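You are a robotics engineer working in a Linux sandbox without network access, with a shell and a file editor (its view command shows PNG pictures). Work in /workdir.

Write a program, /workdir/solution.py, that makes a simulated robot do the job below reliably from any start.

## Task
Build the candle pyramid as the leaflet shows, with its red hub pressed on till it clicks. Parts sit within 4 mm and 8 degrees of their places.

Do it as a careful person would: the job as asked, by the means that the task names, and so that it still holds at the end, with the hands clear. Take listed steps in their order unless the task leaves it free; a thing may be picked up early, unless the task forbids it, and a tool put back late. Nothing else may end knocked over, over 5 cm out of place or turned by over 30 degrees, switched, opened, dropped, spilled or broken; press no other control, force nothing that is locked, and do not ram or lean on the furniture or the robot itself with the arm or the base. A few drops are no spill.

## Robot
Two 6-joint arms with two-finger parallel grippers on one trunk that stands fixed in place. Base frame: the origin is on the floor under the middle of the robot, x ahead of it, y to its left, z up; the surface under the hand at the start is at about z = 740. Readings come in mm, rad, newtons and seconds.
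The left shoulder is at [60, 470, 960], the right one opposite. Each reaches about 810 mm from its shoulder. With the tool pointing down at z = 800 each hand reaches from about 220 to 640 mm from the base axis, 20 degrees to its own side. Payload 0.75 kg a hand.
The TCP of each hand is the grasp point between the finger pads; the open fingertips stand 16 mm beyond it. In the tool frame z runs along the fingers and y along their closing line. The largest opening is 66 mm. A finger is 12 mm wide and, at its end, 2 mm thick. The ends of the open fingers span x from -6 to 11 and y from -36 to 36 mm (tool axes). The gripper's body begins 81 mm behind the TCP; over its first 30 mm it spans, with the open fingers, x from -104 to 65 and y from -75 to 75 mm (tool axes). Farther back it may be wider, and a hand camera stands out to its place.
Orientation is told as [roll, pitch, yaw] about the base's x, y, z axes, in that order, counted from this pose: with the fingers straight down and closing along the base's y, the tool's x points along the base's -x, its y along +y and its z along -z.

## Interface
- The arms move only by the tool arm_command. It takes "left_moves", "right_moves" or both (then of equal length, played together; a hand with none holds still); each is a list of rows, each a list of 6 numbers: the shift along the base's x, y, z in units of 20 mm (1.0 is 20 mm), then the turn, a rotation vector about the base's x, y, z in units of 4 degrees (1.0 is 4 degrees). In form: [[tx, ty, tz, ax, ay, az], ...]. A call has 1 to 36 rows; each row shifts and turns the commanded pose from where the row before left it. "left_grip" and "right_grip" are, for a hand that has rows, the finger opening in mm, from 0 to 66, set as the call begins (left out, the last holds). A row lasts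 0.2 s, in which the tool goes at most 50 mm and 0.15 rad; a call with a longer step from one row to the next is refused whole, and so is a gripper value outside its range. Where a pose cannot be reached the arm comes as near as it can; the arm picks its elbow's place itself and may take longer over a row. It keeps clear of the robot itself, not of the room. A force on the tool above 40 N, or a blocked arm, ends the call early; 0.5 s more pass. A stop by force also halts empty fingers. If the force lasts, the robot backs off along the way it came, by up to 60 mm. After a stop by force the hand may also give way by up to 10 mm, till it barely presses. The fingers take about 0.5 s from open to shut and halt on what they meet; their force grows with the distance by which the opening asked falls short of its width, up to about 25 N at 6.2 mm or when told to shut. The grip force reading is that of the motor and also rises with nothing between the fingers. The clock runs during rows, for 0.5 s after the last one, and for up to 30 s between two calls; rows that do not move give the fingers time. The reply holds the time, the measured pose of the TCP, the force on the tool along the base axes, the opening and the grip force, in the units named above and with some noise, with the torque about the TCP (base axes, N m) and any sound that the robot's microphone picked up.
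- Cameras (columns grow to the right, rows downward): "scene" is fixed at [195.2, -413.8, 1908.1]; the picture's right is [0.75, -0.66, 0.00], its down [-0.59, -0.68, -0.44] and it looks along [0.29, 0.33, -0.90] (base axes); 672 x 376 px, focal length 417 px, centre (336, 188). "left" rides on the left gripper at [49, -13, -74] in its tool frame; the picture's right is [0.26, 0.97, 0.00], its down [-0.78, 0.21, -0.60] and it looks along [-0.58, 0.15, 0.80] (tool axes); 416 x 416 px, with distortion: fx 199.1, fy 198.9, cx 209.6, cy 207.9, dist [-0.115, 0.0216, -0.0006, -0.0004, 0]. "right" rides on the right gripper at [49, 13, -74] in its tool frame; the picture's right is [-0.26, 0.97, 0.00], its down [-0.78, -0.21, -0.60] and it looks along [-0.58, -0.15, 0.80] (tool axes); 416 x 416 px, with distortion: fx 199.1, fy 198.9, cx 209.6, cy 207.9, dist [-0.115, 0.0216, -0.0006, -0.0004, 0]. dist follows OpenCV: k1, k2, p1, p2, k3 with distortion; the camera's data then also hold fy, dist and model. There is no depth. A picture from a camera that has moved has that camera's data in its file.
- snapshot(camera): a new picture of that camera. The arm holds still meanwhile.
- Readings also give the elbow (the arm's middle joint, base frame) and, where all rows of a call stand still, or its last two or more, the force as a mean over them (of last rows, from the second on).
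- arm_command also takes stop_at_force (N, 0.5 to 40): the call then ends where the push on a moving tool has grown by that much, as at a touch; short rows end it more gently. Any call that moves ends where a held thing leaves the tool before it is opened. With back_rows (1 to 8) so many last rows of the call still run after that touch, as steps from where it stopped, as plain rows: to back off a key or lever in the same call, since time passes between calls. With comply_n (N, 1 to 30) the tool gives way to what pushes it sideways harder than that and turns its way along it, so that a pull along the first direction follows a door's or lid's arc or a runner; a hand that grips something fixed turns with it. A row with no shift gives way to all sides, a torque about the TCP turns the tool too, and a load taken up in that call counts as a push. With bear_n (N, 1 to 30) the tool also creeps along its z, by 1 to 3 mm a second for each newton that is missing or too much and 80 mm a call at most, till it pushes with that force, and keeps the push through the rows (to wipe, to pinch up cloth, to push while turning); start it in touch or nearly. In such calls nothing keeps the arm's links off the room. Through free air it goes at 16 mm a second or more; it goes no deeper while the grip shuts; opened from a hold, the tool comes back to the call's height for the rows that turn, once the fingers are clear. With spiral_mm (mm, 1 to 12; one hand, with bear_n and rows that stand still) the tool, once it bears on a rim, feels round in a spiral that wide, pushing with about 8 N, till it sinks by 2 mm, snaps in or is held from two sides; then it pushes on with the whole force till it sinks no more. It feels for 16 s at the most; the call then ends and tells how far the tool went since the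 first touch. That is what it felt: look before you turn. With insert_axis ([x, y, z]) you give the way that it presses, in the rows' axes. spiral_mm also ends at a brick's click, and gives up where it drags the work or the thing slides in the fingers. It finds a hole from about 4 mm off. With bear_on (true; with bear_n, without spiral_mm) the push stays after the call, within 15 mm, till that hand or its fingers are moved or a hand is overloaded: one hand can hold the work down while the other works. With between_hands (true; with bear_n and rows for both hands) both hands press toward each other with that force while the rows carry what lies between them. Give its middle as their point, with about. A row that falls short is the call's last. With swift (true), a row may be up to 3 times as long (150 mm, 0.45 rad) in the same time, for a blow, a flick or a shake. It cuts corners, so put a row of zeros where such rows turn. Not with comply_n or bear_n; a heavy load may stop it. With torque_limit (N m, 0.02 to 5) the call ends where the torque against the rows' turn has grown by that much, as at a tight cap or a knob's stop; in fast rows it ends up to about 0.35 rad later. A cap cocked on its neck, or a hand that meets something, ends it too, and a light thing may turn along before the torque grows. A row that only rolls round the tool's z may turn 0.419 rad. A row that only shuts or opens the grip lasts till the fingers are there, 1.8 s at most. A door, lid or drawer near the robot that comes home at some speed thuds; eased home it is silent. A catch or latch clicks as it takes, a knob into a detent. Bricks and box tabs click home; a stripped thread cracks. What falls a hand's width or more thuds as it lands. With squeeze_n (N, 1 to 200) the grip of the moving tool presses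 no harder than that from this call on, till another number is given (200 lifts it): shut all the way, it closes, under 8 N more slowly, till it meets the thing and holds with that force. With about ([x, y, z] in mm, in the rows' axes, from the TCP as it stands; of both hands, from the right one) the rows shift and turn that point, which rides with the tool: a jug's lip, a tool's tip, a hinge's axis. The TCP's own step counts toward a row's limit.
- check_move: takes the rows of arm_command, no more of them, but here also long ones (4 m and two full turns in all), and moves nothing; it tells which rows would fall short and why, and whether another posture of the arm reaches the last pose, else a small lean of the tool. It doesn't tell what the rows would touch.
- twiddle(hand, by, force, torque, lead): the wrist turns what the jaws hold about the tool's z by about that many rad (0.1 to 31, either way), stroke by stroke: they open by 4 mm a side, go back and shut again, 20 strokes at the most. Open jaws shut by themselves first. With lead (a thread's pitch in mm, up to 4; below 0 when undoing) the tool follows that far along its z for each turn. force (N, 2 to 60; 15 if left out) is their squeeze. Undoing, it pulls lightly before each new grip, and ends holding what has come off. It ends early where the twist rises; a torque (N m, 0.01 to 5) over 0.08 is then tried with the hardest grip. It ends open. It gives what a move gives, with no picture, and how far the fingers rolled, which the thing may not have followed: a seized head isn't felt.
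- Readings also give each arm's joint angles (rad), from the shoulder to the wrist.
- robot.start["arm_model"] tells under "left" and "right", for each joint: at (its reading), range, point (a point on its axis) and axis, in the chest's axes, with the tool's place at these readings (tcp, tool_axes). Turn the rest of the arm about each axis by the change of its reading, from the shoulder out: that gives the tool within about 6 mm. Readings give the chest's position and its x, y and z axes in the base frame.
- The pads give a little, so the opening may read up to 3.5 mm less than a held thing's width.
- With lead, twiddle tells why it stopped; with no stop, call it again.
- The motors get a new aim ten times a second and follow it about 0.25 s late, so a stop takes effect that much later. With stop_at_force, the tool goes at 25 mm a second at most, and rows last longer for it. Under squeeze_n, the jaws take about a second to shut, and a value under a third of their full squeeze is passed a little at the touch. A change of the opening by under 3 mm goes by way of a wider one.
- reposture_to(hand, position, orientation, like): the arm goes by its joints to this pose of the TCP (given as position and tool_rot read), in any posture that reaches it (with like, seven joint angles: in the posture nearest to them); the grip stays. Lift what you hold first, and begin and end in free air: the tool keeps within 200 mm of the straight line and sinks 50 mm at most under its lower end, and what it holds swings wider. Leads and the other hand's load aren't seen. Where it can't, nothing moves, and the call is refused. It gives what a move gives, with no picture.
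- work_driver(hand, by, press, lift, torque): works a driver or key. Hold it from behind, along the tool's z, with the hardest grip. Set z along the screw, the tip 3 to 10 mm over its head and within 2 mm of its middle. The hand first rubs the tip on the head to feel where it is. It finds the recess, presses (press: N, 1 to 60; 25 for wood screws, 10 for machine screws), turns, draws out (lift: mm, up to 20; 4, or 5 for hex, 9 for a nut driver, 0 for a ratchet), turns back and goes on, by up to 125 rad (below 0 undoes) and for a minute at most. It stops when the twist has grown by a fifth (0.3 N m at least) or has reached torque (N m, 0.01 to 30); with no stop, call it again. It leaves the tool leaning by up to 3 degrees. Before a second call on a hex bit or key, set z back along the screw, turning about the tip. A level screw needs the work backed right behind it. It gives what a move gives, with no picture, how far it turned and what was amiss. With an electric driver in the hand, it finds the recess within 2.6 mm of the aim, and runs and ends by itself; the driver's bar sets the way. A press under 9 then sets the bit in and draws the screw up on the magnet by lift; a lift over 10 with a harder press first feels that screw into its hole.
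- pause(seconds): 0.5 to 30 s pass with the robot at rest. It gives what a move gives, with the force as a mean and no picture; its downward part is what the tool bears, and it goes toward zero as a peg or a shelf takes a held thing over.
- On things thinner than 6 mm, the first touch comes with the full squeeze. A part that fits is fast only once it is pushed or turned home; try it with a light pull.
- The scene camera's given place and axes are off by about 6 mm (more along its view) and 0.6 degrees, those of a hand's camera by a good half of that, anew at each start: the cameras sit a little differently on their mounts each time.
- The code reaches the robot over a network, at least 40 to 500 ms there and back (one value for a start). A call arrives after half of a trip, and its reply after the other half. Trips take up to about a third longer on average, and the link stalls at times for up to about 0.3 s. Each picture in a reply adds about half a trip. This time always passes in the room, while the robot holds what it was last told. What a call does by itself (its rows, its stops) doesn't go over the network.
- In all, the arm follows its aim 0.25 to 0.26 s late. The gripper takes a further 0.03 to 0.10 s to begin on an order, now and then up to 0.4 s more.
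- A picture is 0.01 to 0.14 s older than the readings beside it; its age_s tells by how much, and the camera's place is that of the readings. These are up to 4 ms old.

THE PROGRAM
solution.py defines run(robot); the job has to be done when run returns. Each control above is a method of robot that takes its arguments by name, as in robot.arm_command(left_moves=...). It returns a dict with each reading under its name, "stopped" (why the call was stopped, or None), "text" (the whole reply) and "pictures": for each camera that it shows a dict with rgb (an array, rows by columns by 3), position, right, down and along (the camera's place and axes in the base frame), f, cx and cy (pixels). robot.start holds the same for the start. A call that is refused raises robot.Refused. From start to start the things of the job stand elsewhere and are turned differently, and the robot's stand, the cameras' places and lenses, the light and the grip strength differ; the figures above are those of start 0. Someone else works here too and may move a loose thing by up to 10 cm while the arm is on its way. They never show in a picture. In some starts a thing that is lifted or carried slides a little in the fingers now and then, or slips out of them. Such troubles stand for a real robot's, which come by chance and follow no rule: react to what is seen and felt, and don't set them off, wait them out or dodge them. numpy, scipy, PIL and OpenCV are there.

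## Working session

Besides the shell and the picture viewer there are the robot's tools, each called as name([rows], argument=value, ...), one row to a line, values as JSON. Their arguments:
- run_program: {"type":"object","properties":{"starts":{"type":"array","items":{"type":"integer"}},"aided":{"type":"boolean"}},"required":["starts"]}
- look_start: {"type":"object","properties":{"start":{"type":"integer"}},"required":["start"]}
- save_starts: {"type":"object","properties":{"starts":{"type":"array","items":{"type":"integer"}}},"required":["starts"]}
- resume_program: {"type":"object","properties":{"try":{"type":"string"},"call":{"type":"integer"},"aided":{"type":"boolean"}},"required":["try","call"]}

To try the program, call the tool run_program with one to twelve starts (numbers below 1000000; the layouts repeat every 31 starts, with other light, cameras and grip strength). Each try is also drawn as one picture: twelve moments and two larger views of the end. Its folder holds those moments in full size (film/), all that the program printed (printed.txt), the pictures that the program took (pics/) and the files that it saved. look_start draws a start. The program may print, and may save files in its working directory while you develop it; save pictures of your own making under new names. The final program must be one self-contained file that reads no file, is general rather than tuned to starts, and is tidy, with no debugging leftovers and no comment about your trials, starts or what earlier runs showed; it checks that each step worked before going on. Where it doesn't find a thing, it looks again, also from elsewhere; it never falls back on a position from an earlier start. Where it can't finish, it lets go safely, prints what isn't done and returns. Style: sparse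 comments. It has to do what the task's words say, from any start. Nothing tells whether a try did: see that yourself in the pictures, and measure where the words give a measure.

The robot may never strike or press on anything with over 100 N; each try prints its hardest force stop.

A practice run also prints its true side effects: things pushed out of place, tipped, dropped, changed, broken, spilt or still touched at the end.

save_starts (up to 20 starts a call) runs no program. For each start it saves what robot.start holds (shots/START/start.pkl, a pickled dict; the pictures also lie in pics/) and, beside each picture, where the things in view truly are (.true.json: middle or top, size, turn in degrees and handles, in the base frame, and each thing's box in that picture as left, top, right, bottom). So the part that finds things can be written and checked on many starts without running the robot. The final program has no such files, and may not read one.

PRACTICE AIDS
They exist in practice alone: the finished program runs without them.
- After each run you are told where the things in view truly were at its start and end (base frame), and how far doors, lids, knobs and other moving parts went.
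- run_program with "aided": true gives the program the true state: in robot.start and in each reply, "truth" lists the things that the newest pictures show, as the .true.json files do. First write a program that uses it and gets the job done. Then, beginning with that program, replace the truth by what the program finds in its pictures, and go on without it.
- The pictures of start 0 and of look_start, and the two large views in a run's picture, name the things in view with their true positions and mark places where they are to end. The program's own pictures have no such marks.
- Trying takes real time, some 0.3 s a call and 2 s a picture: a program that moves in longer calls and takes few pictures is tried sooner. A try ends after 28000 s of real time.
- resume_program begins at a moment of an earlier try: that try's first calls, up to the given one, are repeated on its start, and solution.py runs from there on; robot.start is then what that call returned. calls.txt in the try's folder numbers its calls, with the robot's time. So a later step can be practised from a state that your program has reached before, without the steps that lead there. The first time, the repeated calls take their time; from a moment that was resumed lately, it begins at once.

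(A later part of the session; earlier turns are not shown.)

```bash
cd /workdir && ls && wc -l src/*.py && cat solution.py && cat devrun.py
```

```text
__pycache__
an1.py
an2.py
an3.py
an4.py
an5.py
ba.py
cal_005_start0.pkl
cal_007_start3.pkl
cal_007_start40.pkl
cal_007_start52.pkl
cal_011_start5.pkl
cal_011_start7.pkl
col.py
col_012_start62.npz
col_012_start81.npz
col_013_start109.npz
col_013_start110.npz
col_013_start113.npz
col_013_start116.npz
col_013_start97.npz
colours.txt
dev.py
devrun.py
ed.py
ev1.py
ev2.py
fake.py
g2.pkl
jl.py
jl2.py
kin.py
lay.py
lay.txt
lay2.py
mkcal.py
mkworld.py
mont.py
near_014_start0.npz
near_014_start2.npz
near_015_start2.npz
near_016_start0.npz
near_016_start2.npz
near_017_start0.npz
near_017_start2.npz
near_021_start0.npz
near_022_start0.npz
o.sh
pf.py
pics
rep.py
runs
sh.py
shots
sim0.py
solution.py
src
src_024
stab.py
start0
t1.py
t10.py
t11.py
t12.py
t13.py
t14.py
t15.py
t16.py
t17.py
t18.py
t19.py
t2.py
t20.py
t21.py
t22.py
t23.py
t24.py
t25.py
t26.py
t27.py
t28.py
t29.py
t3.py
t30.py
t31.py
t32.py
t33.py
t34.py
t35.py
t36.py
t37.py
t4.py
t5.py
t6.py
t7.py
t8.py
t9.py
tr.py
train.py
v
xlib.py
zo.py
zz.py
   146 src/a_math.py
   173 src/b_shape.py
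    82 src/c_parts.py
   286 src/d_vision.py
   241 src/e_filter.py
   146 src/f_detect.py
   180 src/g_world.py
   290 src/h_motion.py
   207 src/i_plan.py
   202 src/j_handle.py
   175 src/k_build.py
  2128 total
import sys; sys.path.insert(0,'/workdir')
from devrun import *
def job(M):
    M.survey(); M.checkpoint()
run=main(job,Builder)
from dev import *
import traceback,contextlib,re
def slim(r):
    r=dict(r)
    if r.get('pictures'): r['pictures']={n:{k:v for k,v in d.items() if k!='rgb'} for n,d in r['pictures'].items()}
    return r
class Logged:
    def __init__(s,rb):
        s.rb=rb; s.truth=None; s.start=rb.start; s.Refused=rb.Refused; s.n=0; s.f=open('log.pks','wb'); s.put(('start',None,slim(rb.start)))
    def put(s,x): pickle.dump(x,s.f); s.f.flush()
    def __getattr__(s,n):
        def f(**k):
            r=getattr(s.rb,n)(**k); s.n+=1; s.truth=r.get('truth') or s.truth; s.put((n,k,slim(r))); return r
        return f
def pr(P): return (np.array(P.p),np.array(P.R))
class Dev:
    "mixin: records the estimate after each picture"
    def record(s,pic):
        s.robot.put(('pic',s.robot.n,dict(name=pic.name,pose=pr(pic.pose),white=pic.white,tag=getattr(s,'tag',''),
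            bodies=[(b.kind,SHAPES.index(b.shape) if b.shape in SHAPES else None,pr(b.pose),b.lost,getattr(b.parent,'name',getattr(b.parent,'kind',None))) for b in s.bodies],
            arms={k:(pr(a.pose),a.width,a.q) for k,a in s.arms.items()},
            fits={(s.bodies.index(b) if b in s.bodies else b.name):(f.count,f.support,getattr(f,'surprise',-1),pr(f.pose),f.outline.flat.astype('f4') if f.count else None) for b,f in pic.fits.items()})))
    def study(s,pic,*a,**k):
        super().study(pic,*a,**k); s.record(pic)
    def discover(s,pic,*a,**k):
        was=[pic.fits.get(b) for b in s.bodies]; t=time.process_time(); super().discover(pic,*a,**k); s.record(pic)
        print(s.robot.n,pic.name,'discover %.1fs'%(time.process_time()-t),[(b.kind,RESTS.index(pic.fits[b].rest),*b.pose.p[:2].round().astype(int).tolist(),round(float(pic.fits[b].support),2)) for b,w in zip(s.bodies,was) if pic.fits.get(b) is not w],'unsure',' '.join(b.kind[:2]+'%.1f'%b.trust*bool(b.shape) for b in s.bodies if not b.sure))
    def save(s,name):
        d=dict(s.__dict__,n=s.robot.n+s.__dict__.get('n0',0)); d.pop('robot'); Pk(open(name,'wb')).dump(d)
    def checkpoint(s):
        n=s.robot.n+s.__dict__.get('n0',0); s.save(f'ck_{n}.pkl'); print('== checkpoint',n,'t=%.0f'%s.last['time'],'cpu %.0f'%time.process_time())
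    def log(s,*a):
        print(s.robot.n,*[x/U6 if getattr(x,'shape',0)==(6,) else round(float(x),2) if isinstance(x,float) else x for x in a])
    def report(s,arm,host,seat,what):
        b=arm.held; X=(host.pose*seat).inv()*b.pose; J=s.known.relative(host,b); sg=np.sqrt(np.diag(J@s.known.cov@J.T))[:3]
        T=getattr(s.robot,'truth',None) or []; T=T.get('things',[]) if isinstance(T,dict) else T
        def off(b):
            c=b.pose(b.shape.centre); d=[np.array(t['centre'])-c for t in T if b.kind in t['name'].split()[-1]]
            return min(d,key=norm) if d else None
        g,g0=off(b),off(s.base)
        if g is not None and g0 is not None and 2.2<norm(g-g0)<40: what+=' OFF%s'%(g-g0).round(0)
        s.log(what,X.p.round(1),'tilt',(X.R[:2,2]/DEG).round(1),*['yaw %.1f'%(heading(X.R[:,0])/DEG)]*(b.kind in('yoke','vane')),'sig %.1f'%sg.max(),'Fz',arm.force[2],s.fitnote,s.hear())
        s.fitnote=''
    fitnote=''
    def reach(s,arm,goal,tolerance=0.8,point=(0,0,0),*a,**k):
        s.errs=[]; s.want=goal(point),point; super().reach(arm,goal,tolerance,point,*a,**k); s.fitnote+=' e'+'>'.join('%.1f'%e for e in s.errs); s.want=None
    want=None
    def slide(s,arm,*a,**k):
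        r=super().slide(arm,*a,**k)
        if s.want: s.errs.append(norm(arm.pose(s.want[1])-s.want[0]))
        return r
    def hear(s):
        r=s.last; ks=[k for k in r if not k.startswith(('left','right','chest')) and k not in ('stopped','text','truth','pictures','time','taken','arm_model')]
        return ' '.join('%s=%r'%(k,r[k]) for k in ks)+' '.join(l for l in r['text'].split('\n') if re.search('click|thud|sound|heard|crack',l))+(str(r['stopped']) if r['stopped'] else '')
    def look(s,name,*a,**k):
        p=super().look(name,*a,**k); s.fitnote=s.fitnote[-45:]+' %s:'%name[0].upper()+','.join('%s%d/%d'%(getattr(b,'kind','f')[:2],f.count,f.support*100) for b,f in p.fits.items() if f.count)[:60]; return p
    def call(s,c,**k):
        r=super().call(c,**k); h=s.hear()
        if h or 'out of reach' in r['text']: s.log('!!',h,'OUT OF REACH'*('out of reach' in r['text']))
        return r
def shared():
    return SHAPES+[x for p in PARTS.values() for x in p.seats]
class Pk(pickle.Pickler):
    def persistent_id(s,o):
        if isinstance(o,(Shape,Pose)):
            for i,x in enumerate(shared()):
                if x is o: return i
class Un(pickle.Unpickler):
    def persistent_load(s,i): return shared()[i]
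def load(name,cls,robot=None):
    M=object.__new__(type('D',(Dev,cls),{})); M.__dict__.update(Un(open(name,'rb')).load()); M.robot=robot or type('R',(),dict(n=0,put=lambda *a:0))(); M.n0=M.n; return M
def main(f,cls,resume=None):
    def run(robot):
        rb=Logged(robot); out=sys.stdout; t=time.process_time()
        with contextlib.redirect_stdout(open('out.txt','w',buffering=1)):
            try:
                if resume:
                    M=load(glob.glob('/workdir/runs/'+resume)[0],cls,rb); print('resume gap',[norm(np.array(robot.start[h+'_position'])-M.last[h+'_position']) for h in HANDS])
                else: M=type('D',(Dev,cls),{})(rb)
                f(M)
            except Exception: traceback.print_exc(file=sys.stdout); print(traceback.format_exc()[-100:],file=out)
            print('cpu',time.process_time()-t,'calls',rb.n)
    return run
```

```bash
cd /workdir && cat src/a_math.py src/b_shape.py src/c_parts.py
```

```text
"""Builds the candle pyramid with two soft arms.

Every part has a 3D model whose outline is fitted to the pictures.  One Kalman filter holds the poses of all parts
and the errors of both arms, so each picture also calibrates the robot.  While one hand sets a part, the other
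watches from the side.
"""
import contextlib
import functools
import itertools

import cv2
import numpy as np
from scipy.spatial import ConvexHull

DEG = np.pi / 180
EX, EY, EZ = np.eye(3)
TABLE_Z = 740.0
HANDS = ("left", "right")
OTHER = {"left": "right", "right": "left"}
norm = np.linalg.norm
cv2.setNumThreads(1)


# ---------------------------------------------------------------- poses

def vec(*values):
    return np.array(values, float)


def unit(v):
    return v / max(norm(v), 1e-12)


def cross(a, b):
    return vec(a[1] * b[2] - a[2] * b[1], a[2] * b[0] - a[0] * b[2], a[0] * b[1] - a[1] * b[0])


def skew(v):
    return np.array([[0, -v[2], v[1]], [v[2], 0, -v[0]], [-v[1], v[0], 0]], float)


def rot(w):
    return cv2.Rodrigues(np.asarray(w, float))[0]


def rotvec(R):
    w = vec(R[2, 1] - R[1, 2], R[0, 2] - R[2, 0], R[1, 0] - R[0, 1]) / 2
    s, c = norm(w), (np.trace(R) - 1) / 2
    if s < 1e-4 and c < 0:
        return cv2.Rodrigues(np.ascontiguousarray(R))[0].ravel()
    return w * (np.arctan2(s, c) / s if s > 1e-12 else 1.0)


def spin(axis, a):
    """Rotation matrices about a coordinate axis, for one angle or many."""
    j, k = (axis + 1) % 3, (axis + 2) % 3
    R = np.zeros(np.shape(a) + (3, 3))
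    R[..., axis, axis] = 1
    R[..., j, j] = R[..., k, k] = np.cos(a)
    R[..., k, j] = np.sin(a)
    R[..., j, k] = -R[..., k, j]
    return R


def rot_x(a):
    return spin(0, a)


def rot_y(a):
    return spin(1, a)


def rot_z(a):
    return spin(2, a)


def wrap(a, period=2 * np.pi):
    return (a + period / 2) % period - period / 2


def heading(v):
    return np.arctan2(v[1], v[0])


def level(a):
    return np.stack([np.cos(a), np.sin(a), 0 * a], -1)


def angle_between(a, b):
    return np.arctan2(norm(cross(a, b)), a @ b)


def turn_onto(a, b):
    return rot(unit(cross(a, b)) * angle_between(a, b))


class Pose:
    """One rigid pose, or an array of them."""
    __slots__ = ("p", "R")

    def __init__(self, p=(0, 0, 0), R=None):
        self.p = np.array(p, float)
        self.R = np.eye(3) if R is None else R
        if self.p.ndim > 1 or self.R.ndim > 2:
            count = np.broadcast_shapes(self.p.shape[:-1], self.R.shape[:-2])
            self.p, self.R = np.broadcast_to(self.p, count + (3,)), np.broadcast_to(self.R, count + (3, 3))

    def __mul__(self, other):
        return Pose(self.p + (self.R @ other.p[..., None])[..., 0], self.R @ other.R)

    def __getitem__(self, index):
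        return Pose(self.p[index], self.R[index])

    def __call__(self, points):
        return np.asarray(points, float) @ self.R.swapaxes(-1, -2) + (self.p[..., None, :] if self.p.ndim > 1 else self.p)

    def inv(self):
        return Pose(-(self.p[..., None, :] @ self.R)[..., 0, :], self.R.swapaxes(-1, -2))

    def local(self, points):
        return (np.asarray(points, float) - self.p) @ self.R

    def shifted(self, d):
        return Pose(self.p + d, self.R)

    def moved(self, twist):
        return Pose(self.p + twist[:3], rot(twist[3:]) @ self.R)

    def twist_to(self, other):
        return np.concatenate([other.p - self.p, rotvec(other.R @ self.R.T)])

    def tilt(self):
        return angle_between(self.R[:, 2], EZ)


def lever(arm):
    """Carries a twist to a point that lies `arm` away."""
    M = np.eye(6)
    M[:3, 3:] = -skew(arm)
    return M


def in_axes(R):
    M = np.zeros((6, 6))
    M[:3, :3] = M[3:, 3:] = R
    return M


# ---------------------------------------------------------------- solids

TABLE, WOOD, DARK, BRASS, CREAM, RED, GREEN, RACK, BLACK, PALE, ANY = range(11)


class Lathe:
    """A solid of revolution; the profile lists (radius, height, material from here on), anticlockwise."""

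    def __init__(self, profile, xy=(0, 0)):
        rows, material = [], None
        for row in profile:
            material = row[2] if len(row) > 2 else material
            rows.append((row[0], row[1], material))
        self.r, self.z, material = np.array(rows, float).T
        self.material = material[:-1].astype(int)
        self.origin = vec(*xy, 0)
        self.dr, self.dz = np.diff(self.r), np.diff(self.z)
        self.flat = np.abs(self.dz) < 1e-6
        self.slope = self.dr / np.where(self.flat, 1, self.dz)
        self.centre = self.origin + EZ * (self.z.min() + self.z.max()) / 2
        self.radius = np.hypot(self.r, self.z - self.centre[2]).max()

    def cast(self, eye, rays):
        o = eye - self.origin
        dx, dy, dz = rays[:, :1], rays[:, 1:2], rays[:, 2:]
        r_eye = self.r[:-1] + self.slope * (o[2] - self.z[:-1])
        a = dx * dx + dy * dy - (self.slope * dz) ** 2
        b = o[0] * dx + o[1] * dy - r_eye * self.slope * dz
        c = o[0] ** 2 + o[1] ** 2 - r_eye ** 2
        with np.errstate(all="ignore"):
            t = c / (np.sign(self.dz) * np.sqrt(b * b - a * c) - b)
            s = (o[2] + t * dz - self.z[:-1]) / self.dz
            f = self.flat
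            if f.any():
                t[:, f] = tf = (self.z[:-1][f] - o[2]) / dz
                s[:, f] = (np.hypot(o[0] + tf * dx, o[1] + tf * dy) - self.r[:-1][f]) / self.dr[f]
            t = np.where((s >= 0) & (s <= 1) & (t > 1), t, np.inf)
        return t.min(1), self.material[t.argmin(1)]

    def edges(self, eye, step):
        o = eye - self.origin
        rho, phi = np.hypot(o[0], o[1]) + 1e-9, heading(o)
        need = self.dz * self.r[:-1] + self.dr * (o[2] - self.z[:-1])
        points, tangents = [], []
        for i in np.flatnonzero(np.abs(need) < np.abs(self.dz) * rho):
            n = max(1, round(np.hypot(self.dr[i], self.dz[i]) / step))
            s = (np.arange(n)[:, None] + 0.5) / n
            half = np.arccos(need[i] / (self.dz[i] * rho))
            for out in (level(phi + half), level(phi - half)):
                along = out * self.dr[i] + EZ * self.dz[i]
                points.append(out * self.r[i] + EZ * self.z[i] + s * along)
                tangents.append(np.broadcast_to(along, (n, 3)))
        last = len(self.dz) - 1
        for i in np.flatnonzero(self.r > 0.8):
            n = max(12, int(2 * np.pi * self.r[i] / step))
            a = np.arange(n) * 2 * np.pi / n
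            below, above = max(i - 1, 0), min(i, last)
            front = [self.dz[k] * rho * np.cos(a) > need[k] for k in (below, above)]
            plain = below != above and self.material[below] == self.material[above]
            a = a[front[0] ^ front[1] if plain else front[0] | front[1]] + phi
            c, s = np.cos(a), np.sin(a)
            points.append(np.stack([self.r[i] * c, self.r[i] * s, 0 * a + self.z[i]], 1))
            tangents.append(np.stack([-s, c, 0 * a], 1))
        return np.concatenate(points) + self.origin, np.concatenate(tangents)

    def distance(self, points):
        d = points - self.origin
        r, z = np.hypot(d[:, :1], d[:, 1:2]) - self.r[:-1], d[:, 2:] - self.z[:-1]
        s = np.clip((r * self.dr + z * self.dz) / (self.dr ** 2 + self.dz ** 2), 0, 1)
        gap = np.hypot(r - s * self.dr, z - s * self.dz).min(1)
        inside = (((z > 0) != (z > self.dz)) & (r < self.slope * z)).sum(1) % 2 == 1
        return np.where(inside, -gap, gap)

    def corners(self):
        ring = np.array([level(a) for a in np.arange(12) * np.pi / 6])
        return np.concatenate([ring * r + EZ * z for r, z in zip(self.r, self.z)]) + self.origin


class Convex:
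    def __init__(self, points, material):
        self.points = np.array(points, float)
        hull = ConvexHull(self.points)
        _, first, face = np.unique(hull.equations.round(3) + 0.0, axis=0, return_index=True, return_inverse=True)
        face = face.ravel()
        self.normals, self.offsets = hull.equations[first, :3], hull.equations[first, 3]
        lines = [(np.delete(tri, k), (face[i], face[j])) for i, tri in enumerate(hull.simplices)
                 for k, j in enumerate(hull.neighbors[i]) if face[i] < face[j]]
        self.ends = self.points[np.array([line[0] for line in lines])]
        self.faces = np.array([line[1] for line in lines])
        self.material = material
        self.centre = (self.points.min(0) + self.points.max(0)) / 2
        self.radius = norm(self.points - self.centre, axis=1).max()

    def cast(self, eye, rays):
        rate = rays @ self.normals.T
        with np.errstate(all="ignore"):
            t = -(self.normals @ eye + self.offsets) / rate
        enter, leave = np.where(rate < 0, t, -np.inf).max(1), np.where(rate > 0, t, np.inf).min(1)
        return np.where((enter <= leave) & (enter > 0), enter, np.inf), np.full(len(rays), self.material)

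    def edges(self, eye, step):
        front = (self.normals @ eye + self.offsets > 0)[self.faces]
        ends = self.ends[front[:, 0] ^ front[:, 1]]
        along = ends[:, 1] - ends[:, 0]
        count = np.round(norm(along, axis=1) / step + 0.2).astype(int)
        line = np.repeat(np.arange(len(ends)), count)
        s = (np.arange(len(line)) - (np.cumsum(count) - count)[line] + 0.5) / count[line]
        return ends[line, 0] + s[:, None] * along[line], along[line]

    def distance(self, points):
        return (points @ self.normals.T + self.offsets).max(1)

    def corners(self):
        return self.points


def box(x, y, z, material, pose=Pose()):
    return Convex(pose(list(itertools.product(x, y, z))), material)


def spot(radius, z, xy=(0, 0), material=DARK):
    return Lathe([(radius, z + 0.05, material), (0, z + 0.05)], xy)


class Shape:
    def __init__(self, *pieces):
        self.pieces = pieces
        self.materials = {int(m) for piece in pieces for m in np.ravel(piece.material)}
        self.corners = np.concatenate([piece.corners() for piece in pieces])
        self.centre = (self.corners.min(0) + self.corners.max(0)) / 2
        self.radius = norm(self.corners - self.centre, axis=1).max() * 1.02

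    def skin(self):
        """Points spread over the surface."""
        eyes = self.centre + 1000 * np.array([*itertools.product((-1, 1), repeat=3), EX, EY, EZ])
        points = np.concatenate([piece.edges(eye, 4)[0] for piece in self.pieces for eye in eyes])
        return points[np.unique((points / 7).round(), axis=0, return_index=True)[1]]

    def distance(self, points, limit):
        """Distance of each point from the solid, exact up to its limit."""
        result = limit.copy()
        for piece in self.pieces:
            near = np.flatnonzero(norm(points - piece.centre, axis=1) - piece.radius < result)
            if len(near):
                result[near] = np.minimum(result[near], piece.distance(points[near]))
        return result


def passes(ball, eye, rays):
    d = ball.centre - eye
    gap = d @ d - ball.radius ** 2
    return np.flatnonzero(rays @ d > (np.sqrt(gap) if gap > 0 else -np.inf))


def cast(scene, eye, rays):
    """Distance, scene index and material that each unit ray meets first; the scene lists (shape, pose)."""
    depth = np.full(len(rays), np.inf)
    owner, material = np.full(len(rays), -1), np.full(len(rays), ANY)
    for k, (shape, pose) in enumerate(scene):
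        o, local = pose.local(eye), rays @ pose.R
        near = passes(shape, o, local)
        local = local[near]
        for piece in shape.pieces if len(near) else ():
            some = passes(piece, o, local)
            if len(some):
                t, m = piece.cast(o, local[some])
                nearer = t < depth[near[some]]
                hit = near[some][nearer]
                depth[hit], owner[hit], material[hit] = t[nearer], k, m[nearer]
    return depth, owner, material


# ---------------------------------------------------------------- the parts (mm, z up as they stand)

PIXEL_ORIGIN = -0.5


def ring(radius, first, count=3):
    return [radius * level(first * DEG + 2 * np.pi * k / count)[:2] for k in range(count)]


PILLAR_HOLES, CUPS = ring(70, 90), ring(79.5, 30)
BASE = Shape(
    Lathe([(0, 0, WOOD), (97, 0), (100, 3), (100, 14.5), (96, 20), (0, 20)]),
    Lathe([(8.8, 20, BRASS), (8.8, 40), (5.4, 40, DARK), (0, 40)]),
    *[spot(4, 20, xy) for xy in PILLAR_HOLES],
    *[Lathe([(15.3, 20, BRASS), (16, 22), (9.3, 22), (9.3, 36.5), (7.5, 36.5, DARK), (0, 36.5)], xy) for xy in CUPS])
PILLAR = Shape(Lathe([(0, 0, CREAM), (2.4, 0), (3.9, 3), (3.9, 12), (8, 12), (8, 31), (7.1, 35), (7.1, 80), (7.9, 81, RED), (7.9, 93, CREAM),
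                      (7.1, 94), (7.1, 139), (8, 143), (8, 162), (3.9, 162), (3.9, 171), (2.4, 174), (0, 174)]))
YOKE = Shape(
    Lathe([(0, 0, GREEN), (15.6, 0), (15.6, 10), (6.8, 10, DARK), (0, 10)]),
    *[Lathe([(0, 0, GREEN), (11.8, 0), (11.8, 10), (5.9, 10, DARK), (0, 10)], xy) for xy in PILLAR_HOLES],
    *[box((12, 62), (-6.8, 6.8), (0.5, 9.4), GREEN, Pose(R=rot_z(heading(xy)))) for xy in PILLAR_HOLES])
TREE_HOLES = ring(34, 0)
TURNTABLE = Shape(
    Lathe([(0, 0, BRASS), (3, 0), (3.8, 1), (3.8, 24), (0, 24)]),
    Lathe([(0, 24, CREAM), (52, 24), (52, 27, RED), (52, 33.7, CREAM), (52, 37), (0, 37)]),
    Lathe([(0, 37, CREAM), (7, 37), (7, 101.5), (6, 104), (7.3, 116), (4.7, 124.4), (0, 124.4)]),
    Lathe([(0, 124.4, BRASS), (3.7, 124.4), (3.7, 196), (2.3, 196), (2.3, 205), (1, 208), (0, 208)]),
    *[spot(7.2, 37, xy) for xy in TREE_HOLES])
TREE = Shape(Lathe([(0, 0, CREAM), (5.8, 0), (6.8, 1), (6.8, 16, GREEN), (14, 16), (14, 23.6), (6.5, 34), (11, 34), (4, 47.5), (8, 47.5),
                    (0.6, 64), (0, 64)]))
CANDLE = Shape(Lathe([(0, 0, RED), (6.1, 0), (7, 1.3), (7, 68), (2.9, 75), (0, 75)]))
SLOTS = [Pose(R=rot_z(k * np.pi / 3)) * Pose((21.1, 0, 28)) for k in range(6)]
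HUB = Shape(Lathe([(0, 0, RED), (29, 0), (32, 2.2), (32, 26.8), (31.3, 28), (0, 28)]),
            *[box((-4.55, 4.55), (-3.05, 3.05), (-0.1, 0.05), DARK, slot) for slot in SLOTS])
VANE = Shape(
    box((-5.7, 38.5), (-4.3, 4.3), (0, 9.2), CREAM), box((-4.4, 4.4), (-2.95, 2.95), (-16.4, 0), CREAM),
    Convex(Pose((0, 0, 4.8), rot_x(35 * DEG))([(x, side * y, z) for x, y in ((33.3, 5.8), (102.6, 21.2), (107.1, 19.6), (110.3, 15.3))
                                               for side in (-1, 1) for z in (-1.25, 1.25)]), CREAM))
RACKS = [Shape(box((-x / 2, x / 2), (-y / 2, y / 2), (0, z), RACK)) for x, y, z in ((252, 64, 26), (296, 44, 16), (300, 53, 24))]
LEAFLET = Shape(box((0, 3), (-210, 210), (0, 297), PALE, Pose(R=rot_y(30 * DEG))))


PAD = vec(3.3, 0, 16)


@functools.lru_cache(16)
def fingers(width):
    blade = vec((-1.5, 0, 16), (8.05, 0, 16), (-1.5, 2.55, 16), (8.05, 2.55, 16),
                (-21.9, 5.7, -40), (19.5, 5.7, -40), (-21.9, 26.7, -40), (19.5, 26.7, -40))
    return Shape(*[Convex((blade + EY * width / 2) * (1, side, 1), BLACK) for side in (-1, 1)])


@functools.lru_cache(16)
def hand_body(width):
    root = vec((-22.5, 5, -39), (21, 5, -39), (-22.5, 27, -39), (21, 28, -39),
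               (-30, 6, -56), (29, 6, -52), (-30, 30, -56), (29, 31, -52),
               (-28, 6, -74), (24, 6, -74), (-28, 29, -74), (24, 29, -74))
    return Shape(*[Convex((root + EY * width / 2) * (1, side, 1), BLACK) for side in (-1, 1)],
                 box((-30, 22), (-77, 77), (-97, -72), BLACK), box((-36, 22), (-30, 30), (-230, -97), BLACK),
                 box((-114, -36), (-25, 25), (-136, -97), BLACK))


@functools.lru_cache(16)
def hand_balls(width):
    """The gripper as balls (x, y, z, radius), with a margin that grows away from the fingertips."""
    balls = [(52, y, -79, 19) for y in (-13, 13)] + [(32, 0, -86, 14), (-52, 0, -124, 18), (-10, 0, -115, 38), (-10, 0, -152, 42)]
    balls += [(x, y, -84, 19) for x in (-17, 8) for y in np.linspace(-64, 64, 7)]
    balls += [(x, y, -116, 24) for x in (-97, -76) for y in (-11, 11)]
    for back in (1.8, 7, 14, 24, 36, 51, 68):
        r = min(1.4 + 0.18 * back, 14)
        balls += [(x, side * (width / 2 + min(0.1 * back, 6) + r), 16 - back, r) for side in (-1, 1)
                  for x in np.linspace(-1.5 - 0.365 * back + 0.8 * r, 8.05 + 0.25 * back - 0.8 * r, 3)]
    return np.array(balls)


CAMERA_BODY = Shape(box((26, 70), (-34, 34), (-104, -62), BLACK))
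UPPER_LINK, LOWER_LINK = Shape(box((-45, 45), (-45, 45), (0, 345), BLACK)), Shape(box((-42, 42), (-42, 42), (-100, 300), BLACK))
STAND_EDGE = 178, 838
STAND = Shape(box((-400, STAND_EDGE[0]), (-640, 640), (TABLE_Z, STAND_EDGE[1]), BLACK),
              *[Lathe([(0, 836, BLACK), (105, 836), (75, 900), (60, 1010), (0, 1010)], (60, y)) for y in (-470, 470)])
```

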